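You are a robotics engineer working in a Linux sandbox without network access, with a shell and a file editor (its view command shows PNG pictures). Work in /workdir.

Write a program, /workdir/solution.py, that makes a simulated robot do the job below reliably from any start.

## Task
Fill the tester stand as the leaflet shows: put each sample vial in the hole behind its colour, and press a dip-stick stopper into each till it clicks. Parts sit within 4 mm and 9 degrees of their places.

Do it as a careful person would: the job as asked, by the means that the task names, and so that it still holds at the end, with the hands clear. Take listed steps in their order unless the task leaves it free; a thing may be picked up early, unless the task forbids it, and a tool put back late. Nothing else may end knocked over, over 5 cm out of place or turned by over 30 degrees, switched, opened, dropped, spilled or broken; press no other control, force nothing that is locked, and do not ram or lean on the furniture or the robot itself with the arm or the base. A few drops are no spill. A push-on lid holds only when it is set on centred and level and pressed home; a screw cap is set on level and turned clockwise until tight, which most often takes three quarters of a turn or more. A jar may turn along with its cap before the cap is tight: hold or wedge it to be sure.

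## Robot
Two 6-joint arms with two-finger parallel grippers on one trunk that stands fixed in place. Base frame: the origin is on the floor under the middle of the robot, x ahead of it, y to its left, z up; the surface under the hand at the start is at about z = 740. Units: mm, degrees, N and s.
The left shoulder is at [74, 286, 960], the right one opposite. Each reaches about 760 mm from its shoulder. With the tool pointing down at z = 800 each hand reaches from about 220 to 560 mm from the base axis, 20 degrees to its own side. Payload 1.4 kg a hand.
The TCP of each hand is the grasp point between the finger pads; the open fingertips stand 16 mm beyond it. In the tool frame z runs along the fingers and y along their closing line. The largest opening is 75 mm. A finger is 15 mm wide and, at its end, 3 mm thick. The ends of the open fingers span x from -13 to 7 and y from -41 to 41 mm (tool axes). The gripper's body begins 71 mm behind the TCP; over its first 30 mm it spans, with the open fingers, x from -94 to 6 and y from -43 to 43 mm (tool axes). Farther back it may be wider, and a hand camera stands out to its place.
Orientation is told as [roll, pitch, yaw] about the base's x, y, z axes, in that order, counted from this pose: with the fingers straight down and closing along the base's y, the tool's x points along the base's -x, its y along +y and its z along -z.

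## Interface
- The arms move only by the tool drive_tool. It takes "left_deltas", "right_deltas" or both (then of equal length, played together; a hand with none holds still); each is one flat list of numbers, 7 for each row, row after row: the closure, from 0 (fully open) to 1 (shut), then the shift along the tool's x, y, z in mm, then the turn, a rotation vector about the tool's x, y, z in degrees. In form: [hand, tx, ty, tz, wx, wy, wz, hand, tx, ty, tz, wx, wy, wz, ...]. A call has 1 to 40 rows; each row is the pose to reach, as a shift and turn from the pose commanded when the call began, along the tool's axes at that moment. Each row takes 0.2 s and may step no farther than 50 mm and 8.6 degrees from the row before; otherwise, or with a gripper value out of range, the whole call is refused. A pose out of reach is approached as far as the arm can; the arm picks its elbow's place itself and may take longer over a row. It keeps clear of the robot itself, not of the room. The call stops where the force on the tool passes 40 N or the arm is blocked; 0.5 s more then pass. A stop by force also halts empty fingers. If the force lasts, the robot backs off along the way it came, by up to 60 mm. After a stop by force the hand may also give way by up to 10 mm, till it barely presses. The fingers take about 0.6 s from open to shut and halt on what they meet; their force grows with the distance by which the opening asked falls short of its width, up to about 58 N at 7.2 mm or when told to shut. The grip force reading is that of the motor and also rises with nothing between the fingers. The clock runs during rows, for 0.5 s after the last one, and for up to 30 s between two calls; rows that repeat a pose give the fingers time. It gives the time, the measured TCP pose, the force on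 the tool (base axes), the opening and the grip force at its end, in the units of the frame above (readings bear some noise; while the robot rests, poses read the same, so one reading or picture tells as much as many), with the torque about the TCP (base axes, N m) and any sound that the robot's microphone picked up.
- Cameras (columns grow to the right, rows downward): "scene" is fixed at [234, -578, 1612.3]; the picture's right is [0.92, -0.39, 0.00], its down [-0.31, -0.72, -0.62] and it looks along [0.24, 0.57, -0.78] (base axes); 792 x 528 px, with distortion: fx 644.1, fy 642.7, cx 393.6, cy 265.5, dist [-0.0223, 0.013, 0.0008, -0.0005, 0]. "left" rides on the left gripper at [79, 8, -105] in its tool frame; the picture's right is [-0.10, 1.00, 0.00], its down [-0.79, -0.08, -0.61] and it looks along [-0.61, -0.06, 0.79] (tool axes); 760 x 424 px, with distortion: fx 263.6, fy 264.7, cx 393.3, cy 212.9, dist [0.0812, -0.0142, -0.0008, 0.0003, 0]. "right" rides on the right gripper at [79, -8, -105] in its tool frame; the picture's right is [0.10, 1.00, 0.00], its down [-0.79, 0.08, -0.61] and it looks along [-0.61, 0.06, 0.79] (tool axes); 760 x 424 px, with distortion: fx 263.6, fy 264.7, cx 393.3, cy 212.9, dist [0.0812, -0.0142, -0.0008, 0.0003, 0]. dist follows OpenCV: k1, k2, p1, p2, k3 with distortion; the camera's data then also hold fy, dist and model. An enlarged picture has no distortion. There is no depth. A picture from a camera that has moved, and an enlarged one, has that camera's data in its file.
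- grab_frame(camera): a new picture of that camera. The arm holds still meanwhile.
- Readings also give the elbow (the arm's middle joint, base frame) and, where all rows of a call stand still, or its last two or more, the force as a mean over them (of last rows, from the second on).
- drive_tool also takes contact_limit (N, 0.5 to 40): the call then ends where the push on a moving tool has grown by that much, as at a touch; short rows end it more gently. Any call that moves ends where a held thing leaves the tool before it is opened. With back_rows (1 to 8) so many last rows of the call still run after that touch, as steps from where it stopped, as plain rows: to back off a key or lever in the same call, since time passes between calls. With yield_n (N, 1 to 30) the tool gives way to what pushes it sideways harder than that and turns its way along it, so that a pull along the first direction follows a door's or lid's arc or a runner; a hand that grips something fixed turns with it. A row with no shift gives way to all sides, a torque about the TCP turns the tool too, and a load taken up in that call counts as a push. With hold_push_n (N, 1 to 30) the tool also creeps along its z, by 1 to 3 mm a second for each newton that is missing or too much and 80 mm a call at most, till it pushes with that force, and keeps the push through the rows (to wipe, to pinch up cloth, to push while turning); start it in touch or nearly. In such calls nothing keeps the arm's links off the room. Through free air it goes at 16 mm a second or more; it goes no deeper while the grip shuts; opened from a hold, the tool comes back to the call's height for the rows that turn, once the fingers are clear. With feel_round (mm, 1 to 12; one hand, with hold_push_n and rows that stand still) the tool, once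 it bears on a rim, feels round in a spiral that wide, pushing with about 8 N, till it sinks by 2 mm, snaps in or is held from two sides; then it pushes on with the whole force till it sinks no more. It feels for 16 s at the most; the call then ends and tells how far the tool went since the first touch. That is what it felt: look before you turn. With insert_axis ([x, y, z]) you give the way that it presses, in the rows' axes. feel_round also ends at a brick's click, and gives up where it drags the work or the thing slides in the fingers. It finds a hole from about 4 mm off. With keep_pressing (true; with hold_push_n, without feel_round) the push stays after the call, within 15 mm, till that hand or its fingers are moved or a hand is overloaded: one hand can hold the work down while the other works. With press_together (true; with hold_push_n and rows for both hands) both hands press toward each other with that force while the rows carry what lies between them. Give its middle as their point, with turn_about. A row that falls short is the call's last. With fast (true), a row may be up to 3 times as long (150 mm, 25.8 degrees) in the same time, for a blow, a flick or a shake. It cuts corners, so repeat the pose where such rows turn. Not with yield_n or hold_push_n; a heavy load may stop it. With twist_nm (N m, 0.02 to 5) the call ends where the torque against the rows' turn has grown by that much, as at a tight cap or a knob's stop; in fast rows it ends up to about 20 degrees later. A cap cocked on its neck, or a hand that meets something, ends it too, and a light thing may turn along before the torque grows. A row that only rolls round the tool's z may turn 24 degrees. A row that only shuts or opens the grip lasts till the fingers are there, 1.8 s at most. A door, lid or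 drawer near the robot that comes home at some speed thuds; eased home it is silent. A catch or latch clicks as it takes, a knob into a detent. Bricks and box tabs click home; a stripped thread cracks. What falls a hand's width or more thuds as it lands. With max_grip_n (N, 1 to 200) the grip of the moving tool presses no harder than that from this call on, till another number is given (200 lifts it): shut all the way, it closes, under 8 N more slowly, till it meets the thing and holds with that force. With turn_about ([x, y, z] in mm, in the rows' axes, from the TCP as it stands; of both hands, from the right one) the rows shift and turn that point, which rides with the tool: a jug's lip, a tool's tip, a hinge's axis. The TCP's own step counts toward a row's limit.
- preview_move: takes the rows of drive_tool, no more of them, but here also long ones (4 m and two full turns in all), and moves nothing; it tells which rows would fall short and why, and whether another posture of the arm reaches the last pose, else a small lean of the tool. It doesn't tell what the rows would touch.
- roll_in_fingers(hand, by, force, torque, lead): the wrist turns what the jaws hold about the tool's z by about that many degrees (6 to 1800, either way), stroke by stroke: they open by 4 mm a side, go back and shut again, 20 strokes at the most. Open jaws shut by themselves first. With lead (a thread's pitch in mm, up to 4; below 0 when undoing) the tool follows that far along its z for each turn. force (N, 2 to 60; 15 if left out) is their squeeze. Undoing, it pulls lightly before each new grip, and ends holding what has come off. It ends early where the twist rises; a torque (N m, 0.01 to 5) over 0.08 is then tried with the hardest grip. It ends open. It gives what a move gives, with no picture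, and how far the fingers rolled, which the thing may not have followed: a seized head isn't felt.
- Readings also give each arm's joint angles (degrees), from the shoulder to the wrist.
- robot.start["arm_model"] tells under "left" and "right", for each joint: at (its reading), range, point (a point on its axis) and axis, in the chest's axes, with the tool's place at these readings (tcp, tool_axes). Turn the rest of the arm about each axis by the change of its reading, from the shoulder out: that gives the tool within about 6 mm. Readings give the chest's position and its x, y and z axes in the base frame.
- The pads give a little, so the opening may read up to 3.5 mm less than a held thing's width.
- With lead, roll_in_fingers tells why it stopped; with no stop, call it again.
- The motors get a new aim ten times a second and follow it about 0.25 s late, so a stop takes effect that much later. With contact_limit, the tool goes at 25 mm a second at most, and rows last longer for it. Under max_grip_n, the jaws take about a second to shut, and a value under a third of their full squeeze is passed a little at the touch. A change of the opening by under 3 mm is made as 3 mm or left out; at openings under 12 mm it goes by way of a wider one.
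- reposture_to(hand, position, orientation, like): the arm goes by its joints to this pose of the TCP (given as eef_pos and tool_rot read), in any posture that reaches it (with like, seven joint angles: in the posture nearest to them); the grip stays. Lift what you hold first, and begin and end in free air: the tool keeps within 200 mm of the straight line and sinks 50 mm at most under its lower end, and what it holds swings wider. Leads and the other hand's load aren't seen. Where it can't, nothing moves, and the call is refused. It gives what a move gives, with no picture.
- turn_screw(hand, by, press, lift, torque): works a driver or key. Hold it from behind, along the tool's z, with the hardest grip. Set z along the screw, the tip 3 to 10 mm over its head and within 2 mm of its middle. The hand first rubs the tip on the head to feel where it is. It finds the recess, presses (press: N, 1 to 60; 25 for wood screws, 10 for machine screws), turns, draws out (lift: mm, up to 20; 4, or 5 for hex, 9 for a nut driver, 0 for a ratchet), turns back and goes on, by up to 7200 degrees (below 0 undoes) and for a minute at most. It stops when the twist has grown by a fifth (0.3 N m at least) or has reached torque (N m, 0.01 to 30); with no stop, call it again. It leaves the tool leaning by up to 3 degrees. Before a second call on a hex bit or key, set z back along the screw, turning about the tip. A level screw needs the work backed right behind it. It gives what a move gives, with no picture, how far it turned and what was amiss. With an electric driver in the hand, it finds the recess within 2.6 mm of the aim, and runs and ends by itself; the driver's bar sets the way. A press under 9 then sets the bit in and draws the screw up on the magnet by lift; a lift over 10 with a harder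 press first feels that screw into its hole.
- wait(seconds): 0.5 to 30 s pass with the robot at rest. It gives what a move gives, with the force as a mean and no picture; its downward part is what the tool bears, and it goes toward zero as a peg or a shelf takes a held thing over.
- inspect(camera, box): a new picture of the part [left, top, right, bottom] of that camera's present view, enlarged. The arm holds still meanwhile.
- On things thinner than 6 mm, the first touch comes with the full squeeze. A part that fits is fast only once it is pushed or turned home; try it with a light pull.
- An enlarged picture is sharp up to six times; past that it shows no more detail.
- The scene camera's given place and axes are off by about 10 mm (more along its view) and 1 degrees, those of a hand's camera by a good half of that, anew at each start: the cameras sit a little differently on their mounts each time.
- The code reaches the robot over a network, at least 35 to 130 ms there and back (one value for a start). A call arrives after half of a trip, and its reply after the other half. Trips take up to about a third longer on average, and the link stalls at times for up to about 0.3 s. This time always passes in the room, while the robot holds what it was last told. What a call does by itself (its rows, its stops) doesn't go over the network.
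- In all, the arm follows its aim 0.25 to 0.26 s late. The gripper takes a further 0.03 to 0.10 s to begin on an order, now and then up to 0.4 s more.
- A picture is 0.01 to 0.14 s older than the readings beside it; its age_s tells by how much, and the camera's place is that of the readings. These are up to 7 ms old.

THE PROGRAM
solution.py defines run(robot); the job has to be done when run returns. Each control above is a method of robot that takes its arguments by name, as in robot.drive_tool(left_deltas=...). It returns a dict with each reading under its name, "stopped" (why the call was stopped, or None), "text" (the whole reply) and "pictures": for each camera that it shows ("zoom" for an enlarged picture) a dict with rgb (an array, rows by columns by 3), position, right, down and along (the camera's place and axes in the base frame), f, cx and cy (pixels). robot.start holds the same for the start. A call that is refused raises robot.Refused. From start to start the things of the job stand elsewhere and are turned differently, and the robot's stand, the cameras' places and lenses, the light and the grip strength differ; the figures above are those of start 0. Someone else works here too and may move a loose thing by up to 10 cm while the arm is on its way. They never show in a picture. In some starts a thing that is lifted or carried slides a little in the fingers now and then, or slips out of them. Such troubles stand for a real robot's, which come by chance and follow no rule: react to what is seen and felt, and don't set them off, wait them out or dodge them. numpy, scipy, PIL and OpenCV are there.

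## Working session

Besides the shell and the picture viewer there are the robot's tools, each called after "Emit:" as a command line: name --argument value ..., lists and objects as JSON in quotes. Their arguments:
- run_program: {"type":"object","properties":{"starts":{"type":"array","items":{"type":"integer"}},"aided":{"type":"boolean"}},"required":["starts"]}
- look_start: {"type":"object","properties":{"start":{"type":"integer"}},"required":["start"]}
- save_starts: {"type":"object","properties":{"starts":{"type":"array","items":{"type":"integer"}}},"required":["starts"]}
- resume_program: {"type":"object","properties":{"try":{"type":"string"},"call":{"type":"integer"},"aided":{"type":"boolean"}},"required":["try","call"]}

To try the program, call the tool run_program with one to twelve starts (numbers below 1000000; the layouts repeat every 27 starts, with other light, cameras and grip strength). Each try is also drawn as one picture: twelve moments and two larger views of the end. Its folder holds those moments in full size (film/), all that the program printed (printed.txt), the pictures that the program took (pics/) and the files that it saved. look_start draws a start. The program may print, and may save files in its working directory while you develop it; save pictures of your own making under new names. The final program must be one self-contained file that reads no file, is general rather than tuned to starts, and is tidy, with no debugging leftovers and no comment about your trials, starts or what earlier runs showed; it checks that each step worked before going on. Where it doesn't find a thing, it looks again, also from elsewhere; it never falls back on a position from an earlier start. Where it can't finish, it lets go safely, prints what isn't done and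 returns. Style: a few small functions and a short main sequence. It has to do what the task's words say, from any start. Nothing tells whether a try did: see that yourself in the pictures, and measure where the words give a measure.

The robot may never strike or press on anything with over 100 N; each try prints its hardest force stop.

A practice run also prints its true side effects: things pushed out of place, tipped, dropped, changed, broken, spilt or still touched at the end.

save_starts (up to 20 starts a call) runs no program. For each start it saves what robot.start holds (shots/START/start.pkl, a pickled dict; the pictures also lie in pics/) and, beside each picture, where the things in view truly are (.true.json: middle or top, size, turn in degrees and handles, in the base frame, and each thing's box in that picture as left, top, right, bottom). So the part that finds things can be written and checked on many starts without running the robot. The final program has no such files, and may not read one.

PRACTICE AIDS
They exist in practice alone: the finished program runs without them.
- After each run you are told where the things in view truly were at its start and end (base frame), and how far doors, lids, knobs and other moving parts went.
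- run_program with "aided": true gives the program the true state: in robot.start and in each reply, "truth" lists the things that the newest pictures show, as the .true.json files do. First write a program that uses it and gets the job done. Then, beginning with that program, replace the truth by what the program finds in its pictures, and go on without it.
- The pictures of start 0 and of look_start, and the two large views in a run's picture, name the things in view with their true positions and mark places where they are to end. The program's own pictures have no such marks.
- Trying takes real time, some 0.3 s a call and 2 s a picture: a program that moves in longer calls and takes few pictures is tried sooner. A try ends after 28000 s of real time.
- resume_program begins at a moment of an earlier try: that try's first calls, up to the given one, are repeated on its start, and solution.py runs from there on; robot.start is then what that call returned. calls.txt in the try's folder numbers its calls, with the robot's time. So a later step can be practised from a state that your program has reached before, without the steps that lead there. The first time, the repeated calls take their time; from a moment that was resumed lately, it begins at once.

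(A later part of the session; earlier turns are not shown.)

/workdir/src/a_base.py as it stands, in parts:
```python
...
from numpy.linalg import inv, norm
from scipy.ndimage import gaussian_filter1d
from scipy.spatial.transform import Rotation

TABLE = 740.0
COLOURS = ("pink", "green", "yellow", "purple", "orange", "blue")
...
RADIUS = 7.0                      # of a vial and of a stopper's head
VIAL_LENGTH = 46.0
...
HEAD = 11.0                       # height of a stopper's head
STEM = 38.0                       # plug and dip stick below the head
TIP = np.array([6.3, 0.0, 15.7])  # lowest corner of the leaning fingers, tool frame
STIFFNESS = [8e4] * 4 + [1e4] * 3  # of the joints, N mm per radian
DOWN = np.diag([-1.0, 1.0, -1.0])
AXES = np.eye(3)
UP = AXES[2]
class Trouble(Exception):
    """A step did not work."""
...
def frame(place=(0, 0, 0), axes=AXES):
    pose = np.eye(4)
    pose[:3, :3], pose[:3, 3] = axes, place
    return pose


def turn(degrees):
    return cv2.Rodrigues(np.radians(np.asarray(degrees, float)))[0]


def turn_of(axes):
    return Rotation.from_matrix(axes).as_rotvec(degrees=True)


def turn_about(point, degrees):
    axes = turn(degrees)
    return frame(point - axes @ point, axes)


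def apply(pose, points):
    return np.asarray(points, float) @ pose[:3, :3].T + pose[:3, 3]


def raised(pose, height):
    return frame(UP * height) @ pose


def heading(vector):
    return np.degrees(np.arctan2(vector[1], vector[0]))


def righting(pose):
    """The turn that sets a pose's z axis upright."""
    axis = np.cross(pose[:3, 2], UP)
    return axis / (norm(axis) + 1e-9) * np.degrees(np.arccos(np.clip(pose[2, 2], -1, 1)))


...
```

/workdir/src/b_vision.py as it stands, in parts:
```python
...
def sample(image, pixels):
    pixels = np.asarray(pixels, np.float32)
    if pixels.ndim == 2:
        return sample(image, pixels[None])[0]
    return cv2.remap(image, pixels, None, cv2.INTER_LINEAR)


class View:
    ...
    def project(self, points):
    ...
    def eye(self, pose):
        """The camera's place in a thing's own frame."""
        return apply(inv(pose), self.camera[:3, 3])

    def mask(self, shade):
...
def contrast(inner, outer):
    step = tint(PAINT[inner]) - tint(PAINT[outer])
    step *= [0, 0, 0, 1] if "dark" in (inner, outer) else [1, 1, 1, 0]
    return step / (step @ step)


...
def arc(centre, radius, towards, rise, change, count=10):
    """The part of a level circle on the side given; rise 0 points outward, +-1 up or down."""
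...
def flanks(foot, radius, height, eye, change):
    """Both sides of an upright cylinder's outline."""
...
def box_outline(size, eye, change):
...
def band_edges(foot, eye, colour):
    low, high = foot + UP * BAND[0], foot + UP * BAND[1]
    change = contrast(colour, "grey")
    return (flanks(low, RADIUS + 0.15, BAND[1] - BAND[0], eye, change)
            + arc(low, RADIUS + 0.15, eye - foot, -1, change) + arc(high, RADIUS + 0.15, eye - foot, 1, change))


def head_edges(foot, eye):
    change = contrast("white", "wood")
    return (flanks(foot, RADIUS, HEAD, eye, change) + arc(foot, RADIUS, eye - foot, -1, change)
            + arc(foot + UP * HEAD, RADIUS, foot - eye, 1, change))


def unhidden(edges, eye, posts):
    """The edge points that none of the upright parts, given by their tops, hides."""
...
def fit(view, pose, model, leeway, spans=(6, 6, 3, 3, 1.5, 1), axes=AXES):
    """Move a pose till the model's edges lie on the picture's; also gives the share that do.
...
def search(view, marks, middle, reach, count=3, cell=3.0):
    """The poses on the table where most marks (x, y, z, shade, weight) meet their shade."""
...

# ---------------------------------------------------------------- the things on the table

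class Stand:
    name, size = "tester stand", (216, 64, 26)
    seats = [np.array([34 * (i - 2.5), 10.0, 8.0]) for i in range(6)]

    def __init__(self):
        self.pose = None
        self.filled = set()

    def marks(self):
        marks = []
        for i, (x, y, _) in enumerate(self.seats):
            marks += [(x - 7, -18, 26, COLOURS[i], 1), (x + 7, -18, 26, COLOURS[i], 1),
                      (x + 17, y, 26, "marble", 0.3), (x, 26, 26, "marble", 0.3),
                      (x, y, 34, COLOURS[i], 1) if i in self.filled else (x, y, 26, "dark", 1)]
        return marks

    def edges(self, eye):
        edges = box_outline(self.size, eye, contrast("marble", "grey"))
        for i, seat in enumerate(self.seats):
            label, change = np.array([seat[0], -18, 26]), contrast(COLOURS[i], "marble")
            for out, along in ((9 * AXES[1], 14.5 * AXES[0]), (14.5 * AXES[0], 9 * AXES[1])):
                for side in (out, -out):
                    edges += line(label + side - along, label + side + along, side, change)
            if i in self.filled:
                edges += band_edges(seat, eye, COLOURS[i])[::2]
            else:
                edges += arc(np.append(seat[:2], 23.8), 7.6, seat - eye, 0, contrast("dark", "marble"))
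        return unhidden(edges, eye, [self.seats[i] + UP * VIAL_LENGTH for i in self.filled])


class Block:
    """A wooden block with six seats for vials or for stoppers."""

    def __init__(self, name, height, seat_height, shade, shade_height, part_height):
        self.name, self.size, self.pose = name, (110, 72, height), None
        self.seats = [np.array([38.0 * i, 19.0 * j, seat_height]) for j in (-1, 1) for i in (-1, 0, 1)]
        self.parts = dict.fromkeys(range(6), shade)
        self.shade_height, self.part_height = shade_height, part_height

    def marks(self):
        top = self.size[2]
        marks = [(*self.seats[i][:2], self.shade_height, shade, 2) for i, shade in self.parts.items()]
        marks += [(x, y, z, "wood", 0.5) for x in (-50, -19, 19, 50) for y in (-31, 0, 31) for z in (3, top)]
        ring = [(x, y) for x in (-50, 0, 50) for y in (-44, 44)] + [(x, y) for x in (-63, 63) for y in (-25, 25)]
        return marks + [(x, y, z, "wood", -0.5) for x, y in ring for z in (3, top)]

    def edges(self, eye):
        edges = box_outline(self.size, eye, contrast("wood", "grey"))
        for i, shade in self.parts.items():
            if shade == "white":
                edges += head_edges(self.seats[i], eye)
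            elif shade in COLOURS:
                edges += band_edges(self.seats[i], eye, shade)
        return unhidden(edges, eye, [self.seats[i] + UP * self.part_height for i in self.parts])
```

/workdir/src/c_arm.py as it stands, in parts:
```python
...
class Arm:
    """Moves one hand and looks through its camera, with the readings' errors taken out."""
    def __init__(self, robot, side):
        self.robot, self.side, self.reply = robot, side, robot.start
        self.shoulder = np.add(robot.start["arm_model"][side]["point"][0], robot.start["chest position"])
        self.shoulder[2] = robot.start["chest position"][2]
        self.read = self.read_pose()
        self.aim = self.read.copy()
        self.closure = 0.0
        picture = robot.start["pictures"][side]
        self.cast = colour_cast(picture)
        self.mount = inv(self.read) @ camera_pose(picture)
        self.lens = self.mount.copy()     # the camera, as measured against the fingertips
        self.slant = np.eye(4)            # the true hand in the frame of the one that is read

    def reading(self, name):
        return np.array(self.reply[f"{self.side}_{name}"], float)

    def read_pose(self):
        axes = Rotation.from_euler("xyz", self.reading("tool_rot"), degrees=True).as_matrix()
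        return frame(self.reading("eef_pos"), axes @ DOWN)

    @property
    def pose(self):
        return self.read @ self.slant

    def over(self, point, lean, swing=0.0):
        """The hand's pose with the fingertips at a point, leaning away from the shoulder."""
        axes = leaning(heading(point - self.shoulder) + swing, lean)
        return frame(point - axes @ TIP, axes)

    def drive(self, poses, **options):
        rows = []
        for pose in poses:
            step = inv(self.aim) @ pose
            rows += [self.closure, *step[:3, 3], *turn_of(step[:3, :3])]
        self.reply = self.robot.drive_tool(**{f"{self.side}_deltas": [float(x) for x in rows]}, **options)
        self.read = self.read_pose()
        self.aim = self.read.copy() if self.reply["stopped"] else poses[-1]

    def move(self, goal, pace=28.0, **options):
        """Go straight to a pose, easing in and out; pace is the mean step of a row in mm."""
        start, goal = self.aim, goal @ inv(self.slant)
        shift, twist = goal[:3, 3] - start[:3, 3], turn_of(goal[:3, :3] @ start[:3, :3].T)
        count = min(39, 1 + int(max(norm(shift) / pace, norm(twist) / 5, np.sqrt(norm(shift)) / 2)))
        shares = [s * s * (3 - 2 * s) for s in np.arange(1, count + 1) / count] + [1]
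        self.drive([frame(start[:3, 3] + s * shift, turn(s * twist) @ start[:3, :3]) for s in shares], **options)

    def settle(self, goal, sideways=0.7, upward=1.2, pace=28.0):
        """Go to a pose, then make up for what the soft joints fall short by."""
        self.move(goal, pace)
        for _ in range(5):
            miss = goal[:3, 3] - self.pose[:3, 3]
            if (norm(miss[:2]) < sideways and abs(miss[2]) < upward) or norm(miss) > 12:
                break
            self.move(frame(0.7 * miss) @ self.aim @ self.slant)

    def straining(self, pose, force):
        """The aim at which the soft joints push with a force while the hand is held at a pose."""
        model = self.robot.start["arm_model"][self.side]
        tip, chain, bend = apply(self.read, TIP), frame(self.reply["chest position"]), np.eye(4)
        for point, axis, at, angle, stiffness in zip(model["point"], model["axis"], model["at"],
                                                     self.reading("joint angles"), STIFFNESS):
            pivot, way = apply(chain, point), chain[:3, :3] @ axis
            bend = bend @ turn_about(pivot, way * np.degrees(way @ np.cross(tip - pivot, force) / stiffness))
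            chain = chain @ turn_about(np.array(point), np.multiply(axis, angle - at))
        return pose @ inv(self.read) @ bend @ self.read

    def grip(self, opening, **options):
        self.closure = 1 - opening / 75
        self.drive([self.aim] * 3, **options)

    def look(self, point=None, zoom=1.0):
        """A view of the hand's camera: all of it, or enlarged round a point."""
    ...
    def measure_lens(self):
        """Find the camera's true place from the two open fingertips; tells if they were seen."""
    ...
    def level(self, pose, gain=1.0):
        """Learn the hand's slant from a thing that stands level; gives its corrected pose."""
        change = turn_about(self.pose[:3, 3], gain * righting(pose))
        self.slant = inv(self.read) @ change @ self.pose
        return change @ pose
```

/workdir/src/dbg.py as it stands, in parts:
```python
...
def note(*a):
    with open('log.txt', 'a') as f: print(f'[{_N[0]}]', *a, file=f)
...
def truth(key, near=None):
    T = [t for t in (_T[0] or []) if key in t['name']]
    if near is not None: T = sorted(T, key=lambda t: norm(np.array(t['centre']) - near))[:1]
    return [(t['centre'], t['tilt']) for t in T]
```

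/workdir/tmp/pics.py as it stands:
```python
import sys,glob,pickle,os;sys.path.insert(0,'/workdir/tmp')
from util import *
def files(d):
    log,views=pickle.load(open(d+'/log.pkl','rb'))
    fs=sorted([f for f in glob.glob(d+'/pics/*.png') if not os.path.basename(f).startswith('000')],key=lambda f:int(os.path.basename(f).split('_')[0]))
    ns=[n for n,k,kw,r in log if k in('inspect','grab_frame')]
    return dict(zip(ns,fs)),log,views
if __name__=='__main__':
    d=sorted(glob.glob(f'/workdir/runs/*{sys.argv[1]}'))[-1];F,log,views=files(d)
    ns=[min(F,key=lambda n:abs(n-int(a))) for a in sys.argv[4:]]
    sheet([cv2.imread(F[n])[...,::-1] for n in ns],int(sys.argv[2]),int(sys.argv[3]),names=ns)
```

View /workdir/start0/pics/000_scene.png

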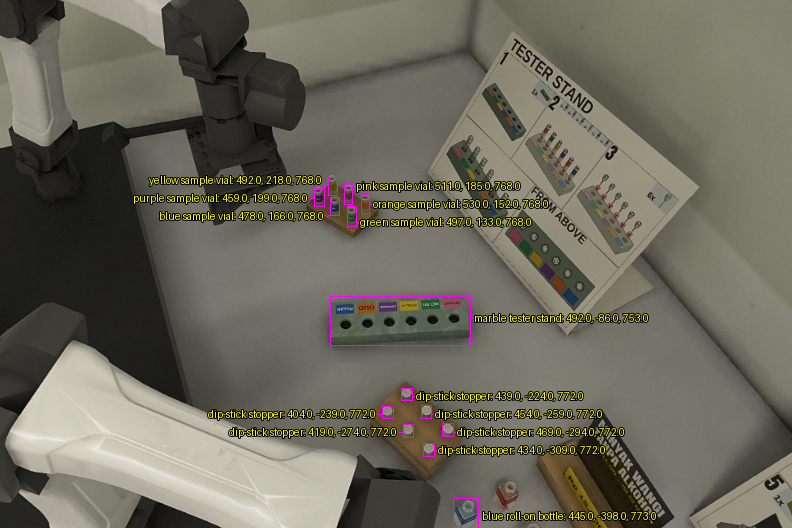

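```bash
cd /workdir && grep -n "stopper \[" runs/007_start22/log.txt | cut -c1-170; cat tmp/util.py; python3 tmp/pics.py 007_start22 2 760 $(grep "stopper \[" runs/007_start22/log.txt | sed 's/\[\([0-9]*\)\].*/\1/' | head -6)
```

```text
45:[91] stopper [ 484.8 -274.8  767.3] [([481.0, -274.0, 773.0], 1)] 12.8
51:[97] stopper [ 482.3 -275.   831.4] [([478.0, -274.0, 836.0], 1)] 12.8
53:[102] stopper [412.  -64.3 821.7] [([411.0, -63.0, 826.0], 1)] 12.8
55:[106] stopper [411.5 -65.6 815.2] [([409.0, -63.0, 820.0], 1)] 12.8
57:[110] stopper [412.2 -67.3 798.9] [([410.0, -65.0, 804.0], 1)] 12.8
59:[114] stopper [412.7 -66.6 786.1] [([410.0, -64.0, 791.0], 1)] 12.8
66:[121] stopper [414.8 -65.4 777.1] [([413.0, -63.0, 782.0], 1)] 12.8
67:[123] stopper [414.8 -65.2 776.1] [([411.0, -63.0, 782.0], 0)] 27.7
84:[146] stopper [429.3 -55.4 765.5] [([410.0, -65.0, 782.0], 4)] 0.0
85:[148] stopper [412.  -65.9 800.8] [([412.0, -62.0, 782.0], 0)] 0.0
import cv2,numpy as np
def sheet(ims,cols,w,out='/workdir/tmp/a.png',flip=True,names=None):
    o=[]
    for i,im in enumerate(ims):
        im=np.ascontiguousarray(im[::-1,::-1,::-1] if flip else im[...,::-1]).astype('uint8'); s=w/im.shape[1]
        im=cv2.resize(im,(w,int(im.shape[0]*s)),interpolation=cv2.INTER_AREA if s<1 else cv2.INTER_CUBIC)
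        if names: cv2.putText(im,str(names[i]),(4,14),0,.5,(0,0,255),1)
        o.append(im)
    h=max(i.shape[0] for i in o); o=[np.pad(i,((0,h-i.shape[0]),(0,0),(0,0))) for i in o]
    while len(o)%cols: o.append(o[0]*0)
    cv2.imwrite(out,np.vstack([np.hstack(o[i:i+cols]) for i in range(0,len(o),cols)]))
```

View /workdir/tmp/a.png

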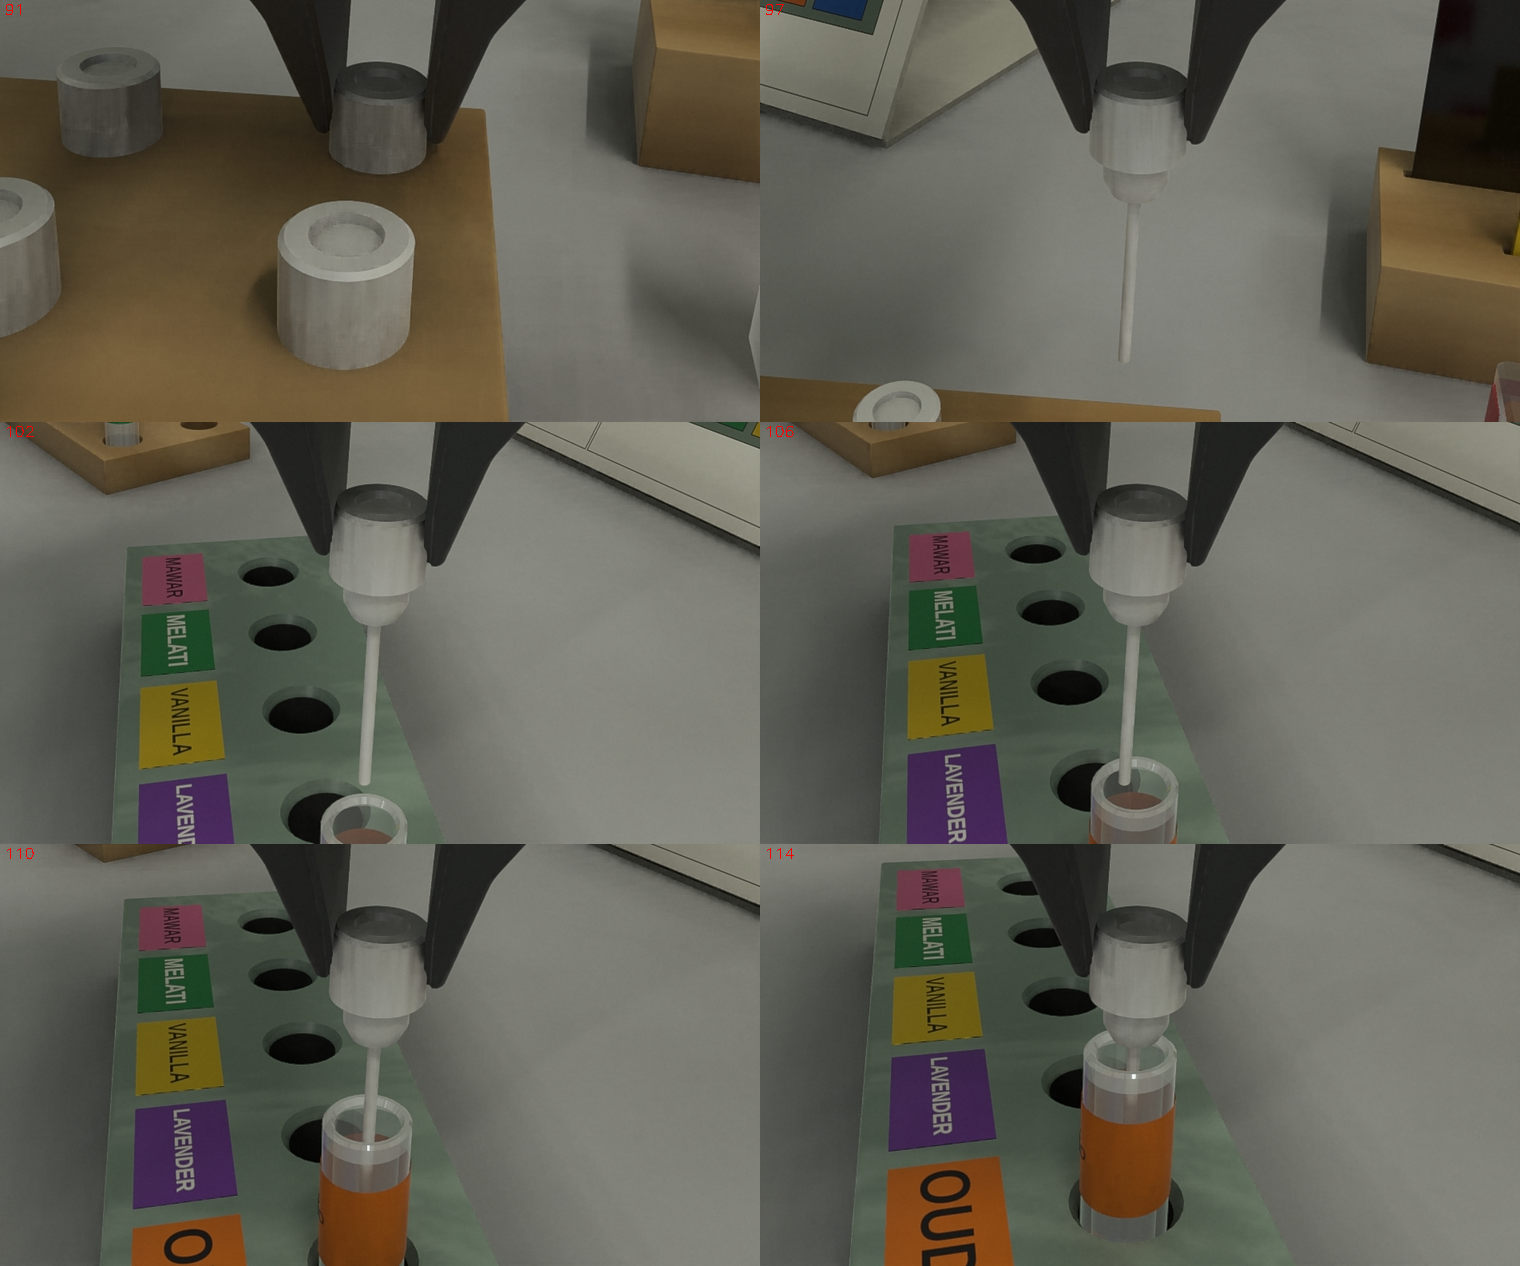

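```bash
cd /workdir && python3 - <<'EOF'
import re
a=open('src/a_base.py').read()
a=a.replace("from scipy.ndimage import gaussian_filter1d\n","from scipy.ndimage import gaussian_filter1d\nfrom scipy.optimize import linear_sum_assignment\n")
a=a.replace('''DOWN = np.diag''','''REACH = 645.0                     # of the fingertips from the shoulder, at the most lean
CLEAR = 868.0                     # fingertip height at which a held part passes over everything
AJAR = 30.0                       # opening that fits round one part and between its neighbours
DOWN = np.diag''')
open('src/a_base.py','w').write(a)

b=open('src/b_vision.py').read()
b=b[:b.index('class Block:')]+'''class Block:
    """A wooden block with six seats for vials or for stoppers."""

    def __init__(self, kind, height, seat_height, shades):
        self.kind, self.name, self.size, self.pose = kind, f"{kind.name} block", (110, 72, height), None
        self.seats = [np.array([38.0 * i, 19.0 * j, seat_height]) for j in (-1, 1) for i in (-1, 0, 1)]
        self.parts = dict(enumerate(shades))

    def marks(self):
        top = self.size[2]
        marks = [(*(self.seats[i] + UP * self.kind.middle), self.kind.shade, 2) for i in self.parts]
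        marks += [(x, y, z, "wood", 0.5) for x in (-50, -19, 19, 50) for y in (-31, 0, 31) for z in (3, top)]
        ring = [(x, y) for x in (-50, 0, 50) for y in (-44, 44)] + [(x, y) for x in (-63, 63) for y in (-25, 25)]
        return marks + [(x, y, z, "wood", -0.5) for x, y in ring for z in (3, top)]

    def edges(self, eye):
        edges = box_outline(self.size, eye, contrast("wood", "grey"))
        for i, shade in self.parts.items():
            edges += head_edges(self.seats[i], eye) if shade == "white" else band_edges(self.seats[i], eye, shade)
        return unhidden(edges, eye, [self.seats[i] + UP * self.kind.top for i in self.parts])

    def take_stock(self, view, pose):
        """Work out which seat each of the remaining parts stands in."""
        shades, scores = list(self.parts.values()), []
        for seat in self.seats:
            front = np.array(arc(seat + UP * self.kind.middle, RADIUS, view.eye(pose) - seat, 0, []))[2:-2, :3]
            scores.append([sample(view.mask(shade), view.project(apply(pose, front))).mean() for shade in shades])
        self.parts = {i: shades[j] for i, j in zip(*linear_sum_assignment(np.array(scores), maximize=True))}


'''
b=b.replace('''# ---------------------------------------------------------------- the things on the table
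''','''# ---------------------------------------------------------------- the things on the table

class Vial:
    """Heights count from its foot."""
    name, shade = "vial", "band"
    top, middle, grasp, end = VIAL_LENGTH, 32.0, 34.0, 0.0
    seat, steps = 0.0, (45, 31, 25, 21)

    @staticmethod
    def edges(eye, shade):
        return band_edges(np.zeros(3), eye, shade)


class Stopper:
    """Heights count from the underside of its head."""
    name, shade = "stopper", "white"
    top, middle, grasp, end = HEAD, 6.0, 1.5, -STEM
    seat, steps = VIAL_LENGTH, (55, 46, 41, 18, 11)

    @staticmethod
    def edges(eye, shade):
        lighter = np.array([0, 0, 0, 3.0])
        return (flanks(np.zeros(3), RADIUS, HEAD, eye, lighter) + arc(np.zeros(3), RADIUS, eye, -1, lighter)
                + flanks(-UP * STEM, 1.0, STEM - 10, eye, lighter) + arc(-UP * STEM, 0.8, eye, -1, lighter, 6))

''')
b=b.replace('''        return unhidden(edges, eye, [self.seats[i] + UP * VIAL_LENGTH for i in self.filled])
''','''        return unhidden(edges, eye, [self.seats[i] + UP * VIAL_LENGTH for i in self.filled])

    def take_stock(self, view, pose):
        pass
''')
open('src/b_vision.py','w').write(b)

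c=open('src/c_arm.py').read()
i=c.index('    def settle(');j=c.index('    def straining(')
c=c[:i]+'''    def shift(self, way, pace=12.0):
        """Move the aim, so that what the soft joints fall short by stays made up for."""
        self.move(frame(way) @ self.aim @ self.slant, pace)

    def rise(self):
        if self.tip[2] < CLEAR - 15:
            self.shift(UP * (CLEAR - apply(self.aim @ self.slant, TIP)[2]), 9)

    def park(self):
        self.rise()
        rest = self.shoulder + [230, self.shoulder[1] / 4, -10]
        if norm(self.tip - rest) > 40:
            self.move(self.over(rest, 5))

'''+c[j:]
c=c.replace('''    def over(self, point''','''    @property
    def tip(self):
        return apply(self.pose, TIP)

    def stretch(self, *points):
        return max(norm((point - self.shoulder)[:2]) for point in points)

    def lean_for(self, *points):
        """The lean of the hand that brings all these points within easy reach."""
        return np.clip(41 + (self.stretch(*points) - REACH) / 5.5, 25, 46)

    def facing(self, point):
        """An upright pose at a point, its x axis pointing away from the shoulder."""
        return frame(point, turn(UP * heading(point - self.shoulder)))

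    def over(self, point''')
c=c.replace('''        self.closure = 0.0
''','''        self.closure = 0.0
        self.held = None
''')
open('src/c_arm.py','w').write(c)
EOF
cat > src/d_main.py <<'EOF'
# ---------------------------------------------------------------- finding things

def seat(thing, index, height=0.0):
    return apply(thing.pose, thing.seats[index] + UP * height)


def match(thing, view, guess, tilt):
    thing.take_stock(view, guess)
    return fit(view, guess, thing.edges, (30, 30, 15, tilt, tilt, 10))


def candidates(thing, view, middle, reach, tilt):
    fits = [match(thing, view, guess, tilt) for guess in search(view, thing.marks(), middle, reach)]
    return sorted(fits, key=lambda found: -found[1])


def find(arm, thing, tilt=0.7):
    """Look for a thing from high up, from one place after another."""
    arm.rise()
    side = np.sign(arm.shoulder[1])
    for x, y, lean in ((350, 170, 20), (330, 30, 20), (420, 260, 25), (450, 80, 30), (260, 200, 5)):
        arm.move(arm.over(np.array([x, side * y, 940.0]), lean))
        for guess, rough in candidates(thing, arm.look(), np.array([500, 0, TABLE]), 390, tilt):
            pose, quality = match(thing, arm.look(apply(guess, UP * 20), 2.6), guess, tilt)
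            note('find', arm.side, thing.name, round(rough, 2), round(quality, 2), pose[:3, 3], righting(pose), round(heading(pose[:3, 0]), 1))
            if quality > 0.72:
                thing.pose = arm.level(pose)
                return
    raise Trouble(f"the {thing.name} was not found")


def follow(arm, thing):
    """Measure a thing anew from close by; gives how far off it was."""
    view = arm.look(arm.tip - UP * np.clip(arm.tip[2] - 775, 30, 60), 1.8)
    pose, quality = fit(view, thing.pose, thing.edges, (30, 30, 15, 0.7, 0.7, 10))
    note('  follow', thing.name, round(quality, 2), pose[:3, 3] - thing.pose[:3, 3], righting(pose), 'tip', arm.tip)
    if quality < 0.7 and arm.tip[2] > CLEAR - 40:
        pose, quality = candidates(thing, view, thing.pose[:3, 3], 40, 0.7)[0]
        note('  search', thing.name, round(quality, 2), pose[:3, 3] - thing.pose[:3, 3], righting(pose))
    if quality < 0.7 or pose[:3, 0] @ thing.pose[:3, 0] < 0.9:
        find(arm, thing)
        raise Trouble(f"the {thing.name} was not where it had been")
    thing.pose = arm.level(pose)
    return view


def calibrate(arm, stand):
    """Measure the camera against the fingertips, then the hand's slant against the stand."""
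    places = []
    for y, lean in ((300, 55), (420, 50), (200, 60), (480, 30), (360, 10), (120, 10), (250, 35)):
        arm.move(arm.over(np.array([330 + 2 * lean, np.sign(arm.shoulder[1]) * y, 930.0 + 2 * lean]), lean))
        if arm.measure_lens():
            note('lens', arm.lens[:3, 3])
            if any(norm(arm.lens[:3, 3] - place) < 0.8 for place in places):
                return find(arm, stand, tilt=4)
            places.append(arm.lens[:3, 3].copy())
    raise Trouble(f"the {arm.side} camera does not show its fingertips")


# ---------------------------------------------------------------- handling one part

class Held:
    def __init__(self, kind, shade, pose):
        self.kind, self.shade, self.pose = kind, shade, pose


def check_hold(arm):
    if arm.reading("width") < 9:
        arm.held = None
        raise Trouble("the part is not in the fingers")


def see_held(arm):
    """Measure how the part sits in the fingers."""
    check_hold(arm)
    held = arm.held
    view = arm.look(arm.tip - UP * 11, 3.6)
    pose, quality = fit(view, view.hand @ held.pose, lambda eye: held.kind.edges(eye, held.shade),
                        (4, 2, 4, 1, 6, 1), (3, 3, 1.5, 1, 0.5), view.hand[:3, :3])
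    new = inv(view.hand) @ pose
    c = apply(pose, UP * (23 if held.kind is Vial else -13.5))
    note('  held', round(quality, 2), new[:3, 3], 'moved', (new - held.pose)[:3, 3], turn_of(new[:3, :3] @ held.pose[:3, :3].T), 'tilt', righting(pose), c, truth('sample' if held.kind is Vial else 'dip', c), arm.reading('width'))
    if quality > 0.6 and held.kind is Vial:
        held.pose = new


def reach_down(arm, thing, index, height, lean, opening):
    """Bring the fingertips down to a height over a seat, looking again at each step."""
    def target():
        return apply(arm.facing(seat(thing, index, height)), [-2, 0, 0])

    arm.rise()
    arm.closure = 1 - opening / 75
    arm.move(arm.over(np.append(target()[:2], CLEAR - 15), lean))
    for above in (38, 19, 8, 0):
        follow(arm, thing)
        arm.shift(target() + UP * above - arm.tip)
        note('    miss', above, arm.tip - target() - UP * above)
    follow(arm, thing)
    if norm(target() - arm.tip) > 4:
        raise Trouble(f"the fingers did not get to their place on the {thing.name}")


def take(arm, block, index, lean):
    reach_down(arm, block, index, block.kind.grasp, lean, AJAR)
    pose = inv(arm.pose) @ arm.facing(seat(block, index))
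    note('grasp', pose[:3, 3])
    pose[1, 3] = 0
    arm.grip(0, max_grip_n=25)
    arm.held = Held(block.kind, block.parts[index], pose)
    see_held(arm)
    del block.parts[index]
    arm.rise()
    check_hold(arm)


def lower(arm, stand, hole):
    """Lower the held part, upright, onto its seat."""
    held, kind = arm.held, arm.held.kind

    def miss(above):
        return seat(stand, hole, kind.seat + above) - (arm.pose @ held.pose)[:3, 3]

    arm.rise()
    see_held(arm)
    goal = arm.facing(seat(stand, hole)) @ inv(held.pose)
    arm.move(raised(goal, CLEAR - apply(goal, TIP)[2]))
    for above in kind.steps:
        follow(arm, stand)
        see_held(arm)
        arm.shift(miss(above))
        note('    miss', above, -miss(above))
    arm.shift(miss(-3), 4)
    note('    in', -miss(0), arm.reading('force'))
    see_held(arm)
    if norm(miss(0)) > 6:
        raise Trouble(f"the {kind.name} did not go in")


def press(arm):
    """Press the held stopper straight down, harder each time, till it clicks."""
    arm.grip(0, max_grip_n=200)
    rest, push, clicked = arm.read.copy(), 0, False
    for force in (12, 21, 24, 27, 30):
        arm.drive([arm.straining(rest, -UP * f) for f in (*range(push, force, 3), force, force)])
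        push, clicked = force, "snap" in str(arm.reply.get("heard"))
        note('    press', force, arm.read[:3, 3] - rest[:3, 3], turn_of(arm.read[:3, :3] @ rest[:3, :3].T), arm.reading('force'))
        if clicked or arm.reply["stopped"]:
            break
    arm.drive([arm.straining(rest, -UP * f) for f in range(push, -1, -3)])
    note('    rest', arm.read[:3, 3] - rest[:3, 3])
    see_held(arm)
    if not clicked:
        note('NO CLICK')


def let_go(arm):
    arm.grip(AJAR)
    arm.held = None
    arm.rise()


# ---------------------------------------------------------------- bringing the stand within reach

def touches(thing, pose, other, gap=10):
    boxes = [(tuple(p[:2, 3]), (t.size[0] + gap, t.size[1] + gap), heading(p[:3, 0]))
             for t, p in ((thing, pose), (other, other.pose))]
    return cv2.rotatedRectangleIntersection(*boxes)[0] != cv2.INTERSECT_NONE


def towed(pose, handle, way):
    """Where the stand slides to when a point of it is drawn a short way."""
    lever = handle - pose[:3, 3]
    return frame(way) @ turn_about(handle, UP * np.degrees(np.cross(lever, way)[2] / (60 ** 2 + lever @ lever))) @ pose


def plan_tow(arms, stand, blocks, good):
    """The shortest straight pull on one hole that gives the stand a good pose, clear of the blocks."""
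    tows = [(arm, hole, turn(UP * angle)[:, 0], stand.pose) for hole in (2, 3, 1, 4, 0, 5) for arm in arms
            for angle in range(0, 360, 10) if arm.stretch(seat(stand, hole)) < REACH - 25]
    for length in range(5, 250, 5):
        tows = [(arm, hole, way, towed(pose, apply(pose, stand.seats[hole]), 5 * way)) for arm, hole, way, pose in tows]
        tows = [(arm, hole, way, pose) for arm, hole, way, pose in tows
                if arm.stretch(apply(pose, stand.seats[hole])) < REACH - 25
                and abs(heading((inv(stand.pose) @ pose)[:3, 0])) < 15
                and not any(touches(stand, pose, block) for block in blocks)]
        for arm, hole, way, pose in tows:
            if good(pose):
                return arm, hole, way, length
    raise Trouble("the stand is out of reach and cannot be drawn nearer")


def tow(arms, stand, blocks, good):
    """Slide the stand by the fingertips in an empty hole, or by a vial that stands in one."""
    arm, hole, way, length = plan_tow(arms, stand, blocks, good)
    note('TOW', arm.side, hole, way, length)
    call_on(arm, arms)
    lean = arm.lean_for(seat(stand, hole), seat(stand, hole) + way * length)
    height, opening = (Vial.grasp, AJAR) if hole in stand.filled else (8, 0)
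    reach_down(arm, stand, hole, height, lean, opening)
    arm.grip(0, max_grip_n=25)
    start, force = arm.read.copy(), 5 * way - 4 * UP
    steps = [(0, 1), (0, 2)] + [(gone, 3) for gone in range(0, length + 1, 5)] + [(length, k) for k in (3, 3, 2, 1, 0)]
    for first in range(0, len(steps), 12):
        arm.drive([arm.straining(frame(way * gone) @ start, force * k / 3) for gone, k in steps[first:first + 12]])
    arm.grip(opening)
    find(arm, stand)


# ---------------------------------------------------------------- the job

def call_on(arm, arms):
    """Get the other arm out of this one's way."""
    for other in arms:
        if other is not arm:
            other.park()


def choose(arms, block, shade, target):
    """The stretch, the arm and the seat in the block that make the easiest way to a target."""
    options = [(arm.stretch(seat(block, index), target), arm, index)
               for arm in arms for index in block.parts if block.parts[index] == shade]
    if not options:
        raise Trouble(f"there is no {shade} {block.kind.name} left")
    return min(options, key=lambda option: (max(option[0], REACH - 20), option[1].stretch(seat(block, option[2]))))


def fetch(arms, stand, blocks, block, hole):
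    """Pick up the part for a hole; gives the arm that holds it."""
    shade = COLOURS[hole] if block.kind is Vial else "white"
    stretch, arm, index = choose(arms, block, shade, seat(stand, hole))
    if stretch > REACH:
        tow(arms, stand, blocks, lambda pose: choose(arms, block, shade, apply(pose, stand.seats[hole]))[0] < REACH - 15)
        raise Trouble("the hole is out of reach")
    call_on(arm, arms)
    note('TAKE', arm.side, shade, index, hole, round(stretch), block.parts)
    take(arm, block, index, arm.lean_for(seat(block, index), seat(stand, hole)))
    return arm


def fill(arms, stand, blocks, block, hole):
    for _ in range(6):
        try:
            arm = next((arm for arm in arms if arm.held), None) or fetch(arms, stand, blocks, block, hole)
            lower(arm, stand, hole)
            if block.kind is Stopper:
                press(arm)
            let_go(arm)
            stand.filled.add(hole)
            return
        except Trouble as trouble:
            note('TROUBLE', trouble)
    print(f"Not done: the {COLOURS[hole]} {block.kind.name}")


def run(robot):
    arms = left, right = Arm(robot, "left"), Arm(robot, "right")
    stand = Stand()
    blocks = vials, stoppers = Block(Vial, 16, 5, COLOURS), Block(Stopper, 46, 46, ["white"] * 6)
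    for arm, block in ((right, stoppers), (left, vials)):
        call_on(arm, arms)
        calibrate(arm, stand)
        find(arm, block)
    for arm, block in ((left, vials), (right, stoppers)):
        for hole in sorted(range(6), key=lambda hole: -arm.stretch(seat(stand, hole))):
            if block is vials or hole in stand.filled:
                fill(arms, stand, blocks, block, hole)
    for arm in arms:
        arm.park()
EOF
cat > build.sh <<'EOF'
#!/bin/bash
cd /workdir && cat src/a_base.py src/b_vision.py src/c_arm.py src/d_main.py $1 src/dbg.py > solution.py && python3 -c "import ast;ast.parse(open('solution.py').read())" && (python3 -m pyflakes solution.py 2>/dev/null; true)
EOF
chmod +x build.sh; ./build.sh; python3 - <<'EOF'
import pickle,numpy as np
for s in range(30):
    r=pickle.load(open(f'/workdir/shots/{s}/start.pkl','rb'));print(s,r['left_eef_pos'],r['right_eef_pos'])
EOF
```

```text
0 [269.3, 55.1, 983.9] [237.0, -488.2, 961.9]
1 [252.5, 474.7, 962.9] [270.0, -452.0, 983.3]
2 [330.1, 219.6, 963.5] [280.0, -438.0, 962.8]
3 [265.6, 61.7, 964.3] [322.3, -228.0, 963.8]
4 [269.6, 455.9, 962.6] [253.8, -471.5, 961.9]
5 [262.0, 466.1, 1006.7] [259.8, -461.0, 997.7]
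6 [240.8, 488.6, 1000.3] [279.3, -437.3, 962.0]
7 [274.8, 444.8, 963.0] [246.8, -483.1, 962.9]
8 [271.8, 450.2, 962.3] [352.9, -177.7, 963.5]
9 [241.3, 491.1, 962.9] [280.2, -435.1, 1001.8]
10 [344.1, 196.7, 963.8] [266.9, -459.3, 991.3]
11 [259.7, 467.6, 962.5] [266.1, -464.3, 984.4]
12 [260.6, 462.2, 1007.7] [261.3, -463.6, 962.5]
13 [282.9, 435.1, 986.7] [237.5, -489.1, 962.2]
14 [251.4, 476.2, 1017.3] [271.6, -453.0, 962.8]
15 [271.1, 450.7, 962.8] [251.1, -475.6, 962.3]
16 [353.5, 178.1, 963.6] [254.8, -469.9, 962.4]
17 [288.1, 426.6, 1015.7] [293.5, -158.4, 1002.0]
18 [246.6, 481.9, 988.1] [277.5, -444.6, 961.8]
19 [281.0, 433.0, 992.3] [343.9, -194.5, 962.5]
20 [308.3, 128.4, 985.9] [254.2, -472.0, 1005.9]
21 [362.6, 220.1, 963.9] [278.7, -441.6, 961.5]
22 [265.8, 461.7, 963.1] [257.7, -470.4, 962.5]
23 [263.7, 454.8, 1013.7] [255.5, -470.1, 961.9]
24 [241.0, 489.5, 963.1] [279.4, -437.9, 961.6]
25 [273.3, 446.7, 1002.1] [292.6, -153.7, 1024.5]
26 [226.7, 499.5, 1015.6] [290.8, -423.4, 962.9]
27 [281.4, 433.2, 962.6] [342.5, -197.7, 963.7]
28 [252.3, 472.6, 962.9] [270.5, -452.6, 961.7]
29 [241.4, 488.7, 962.8] [277.2, -436.3, 962.3]
```

Emit:
run_program --starts '[22,7,0]' --aided true

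```text
start 22: the program ran to its end; ended at 428 s after 444 calls; force stops 0; side effects: none; picture: runs/011_start22/film.png
truly, at the start (base frame, mm): marble tester stand middle [432.0, -15.0, 753.0], turned -124.0 degrees; pink sample vial middle [572.0, 232.0, 768.0], turned -94.0 degrees; green sample vial middle [532.0, 196.0, 768.0], turned -94.0 degrees; yellow sample vial middle [575.0, 270.0, 768.0], turned -94.0 degrees; purple sample vial middle [537.0, 272.0, 768.0], turned -94.0 degrees; orange sample vial middle [570.0, 194.0, 768.0], turned -94.0 degrees; blue sample vial middle [534.0, 234.0, 768.0], turned -94.0 degrees; dip-stick stopper middle [431.0, -205.0, 772.0], turned -81.0 degrees; dip-stick stopper middle [437.0, -242.0, 772.0], turned -81.0 degrees; dip-stick stopper middle [443.0, -280.0, 772.0], turned -81.0 degrees; dip-stick stopper middle [468.0, -199.0, 772.0], turned -81.0 degrees; dip-stick stopper middle [474.0, -236.0, 772.0], turned -81.0 degrees; dip-stick stopper middle [480.0, -274.0, 772.0], turned -81.0 degrees; yellow roll-on bottle middle [445.0, -460.0, 773.0], turned -90.0 degrees; purple roll-on bottle middle [445.0, -404.0, 773.0], turned -90.0 degrees; blue roll-on bottle middle [445.0, -348.0, 773.0], turned -90.0 degrees
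truly, at the end (base frame, mm): marble tester stand middle [432.0, -15.0, 753.0], turned -124.0 degrees; pink sample vial middle [488.0, 51.0, 771.0], turned -115.0 degrees; green sample vial middle [469.0, 22.0, 771.0], turned -110.0 degrees; yellow sample vial middle [450.0, -6.0, 771.0], turned -129.0 degrees; purple sample vial middle [431.0, -34.0, 771.0], turned -134.0 degrees; orange sample vial middle [412.0, -62.0, 771.0], turned -129.0 degrees; blue sample vial middle [393.0, -90.0, 771.0], turned -135.0 degrees; dip-stick stopper middle [450.0, -6.0, 781.0], turned -62.0 degrees; dip-stick stopper middle [488.0, 51.0, 781.0], turned -51.0 degrees; dip-stick stopper middle [469.0, 22.0, 781.0], turned -46.0 degrees; dip-stick stopper middle [393.0, -90.0, 781.0], turned -65.0 degrees; dip-stick stopper middle [412.0, -62.0, 781.0], turned -61.0 degrees; dip-stick stopper middle [431.0, -34.0, 781.0], turned -48.0 degrees; purple roll-on bottle middle [445.0, -404.0, 773.0], turned -90.0 degrees; blue roll-on bottle middle [445.0, -348.0, 773.0], turned -90.0 degrees; yellow roll-on bottle middle [445.0, -460.0, 773.0], turned -90.0 degrees

start 7: the program ran to its end; ended at 476 s after 463 calls; force stops 0; side effects: none; picture: runs/011_start7/film.png
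truly, at the start (base frame, mm): marble tester stand middle [472.0, -40.0, 753.0], turned -60.0 degrees; pink sample vial middle [515.0, 172.0, 768.0], turned -119.0 degrees; green sample vial middle [464.0, 157.0, 768.0], turned -119.0 degrees; yellow sample vial middle [534.0, 205.0, 768.0], turned -119.0 degrees; purple sample vial middle [500.0, 223.0, 768.0], turned -119.0 degrees; orange sample vial middle [497.0, 139.0, 768.0], turned -119.0 degrees; blue sample vial middle [482.0, 190.0, 768.0], turned -119.0 degrees; dip-stick stopper middle [500.0, -216.0, 772.0], turned -84.0 degrees; dip-stick stopper middle [504.0, -254.0, 772.0], turned -84.0 degrees; dip-stick stopper middle [508.0, -292.0, 772.0], turned -84.0 degrees; dip-stick stopper middle [538.0, -212.0, 772.0], turned -84.0 degrees; dip-stick stopper middle [542.0, -250.0, 772.0], turned -84.0 degrees; dip-stick stopper middle [546.0, -288.0, 772.0], turned -84.0 degrees; purple roll-on bottle middle [445.0, -454.0, 773.0], turned -90.0 degrees; yellow roll-on bottle middle [445.0, -510.0, 773.0], turned -90.0 degrees; blue roll-on bottle middle [445.0, -398.0, 773.0], turned -90.0 degrees
truly, at the end (base frame, mm): marble tester stand middle [472.0, -40.0, 753.0], turned -60.0 degrees; pink sample vial middle [438.0, 39.0, 771.0], turned -138.0 degrees; green sample vial middle [456.0, 9.0, 771.0], turned -133.0 degrees; yellow sample vial middle [473.0, -21.0, 771.0], turned -146.0 degrees; purple sample vial middle [490.0, -49.0, 771.0], turned -150.0 degrees; orange sample vial middle [507.0, -79.0, 771.0], turned -139.0 degrees; blue sample vial middle [524.0, -109.0, 771.0], turned -145.0 degrees; dip-stick stopper middle [456.0, 9.0, 781.0], turned -58.0 degrees; dip-stick stopper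 middle [524.0, -109.0, 781.0], turned -70.0 degrees; dip-stick stopper middle [438.0, 39.0, 781.0], turned -43.0 degrees; dip-stick stopper middle [490.0, -49.0, 781.0], turned -65.0 degrees; dip-stick stopper middle [473.0, -21.0, 781.0], turned -57.0 degrees; dip-stick stopper middle [507.0, -79.0, 781.0], turned -57.0 degrees; blue roll-on bottle middle [445.0, -398.0, 773.0], turned -90.0 degrees; purple roll-on bottle middle [445.0, -454.0, 773.0], turned -90.0 degrees; yellow roll-on bottle middle [445.0, -510.0, 773.0], turned -90.0 degrees

start 0: the program ran to its end; ended at 441 s after 415 calls; force stops 0; side effects: none; picture: runs/011_start0/film.png
truly, at the start (base frame, mm): marble tester stand middle [492.0, -86.0, 753.0], turned 161.0 degrees; pink sample vial middle [511.0, 185.0, 768.0], turned -60.0 degrees; green sample vial middle [497.0, 133.0, 768.0], turned -60.0 degrees; yellow sample vial middle [492.0, 218.0, 768.0], turned -60.0 degrees; purple sample vial middle [459.0, 199.0, 768.0], turned -60.0 degrees; orange sample vial middle [530.0, 152.0, 768.0], turned -60.0 degrees; blue sample vial middle [478.0, 166.0, 768.0], turned -60.0 degrees; dip-stick stopper middle [404.0, -239.0, 772.0], turned -67.0 degrees; dip-stick stopper middle [419.0, -274.0, 772.0], turned -67.0 degrees; dip-stick stopper middle [434.0, -309.0, 772.0], turned -67.0 degrees; dip-stick stopper middle [439.0, -224.0, 772.0], turned -67.0 degrees; dip-stick stopper middle [454.0, -259.0, 772.0], turned -67.0 degrees; dip-stick stopper middle [469.0, -294.0, 772.0], turned -67.0 degrees; purple roll-on bottle middle [445.0, -454.0, 773.0], turned -90.0 degrees; yellow roll-on bottle middle [445.0, -510.0, 773.0], turned -90.0 degrees;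 blue roll-on bottle middle [445.0, -398.0, 773.0], turned -90.0 degrees
truly, at the end (base frame, mm): marble tester stand middle [491.0, -86.0, 753.0], turned 161.0 degrees; pink sample vial middle [502.0, 187.0, 768.0], turned -60.0 degrees; green sample vial middle [488.0, 135.0, 768.0], turned -59.0 degrees; yellow sample vial middle [504.0, -101.0, 771.0], turned -80.0 degrees; purple sample vial middle [472.0, -90.0, 771.0], turned -89.0 degrees; orange sample vial middle [441.0, -79.0, 771.0], turned -84.0 degrees; blue sample vial middle [408.0, -67.0, 771.0], turned -86.0 degrees; dip-stick stopper middle [504.0, -101.0, 781.0], turned -55.0 degrees; dip-stick stopper middle [472.0, -90.0, 781.0], turned -45.0 degrees; dip-stick stopper middle [441.0, -79.0, 781.0], turned -33.0 degrees; dip-stick stopper middle [408.0, -67.0, 781.0], turned -44.0 degrees; dip-stick stopper middle [450.0, -261.0, 772.0], turned -67.0 degrees; dip-stick stopper middle [465.0, -297.0, 772.0], turned -67.0 degrees; blue roll-on bottle middle [445.0, -398.0, 773.0], turned -90.0 degrees; purple roll-on bottle middle [445.0, -454.0, 773.0], turned -90.0 degrees; stopper block middle [432.0, -269.0, 763.0], turned -67.0 degrees
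Not done: the pink vial
Not done: the green vial
```

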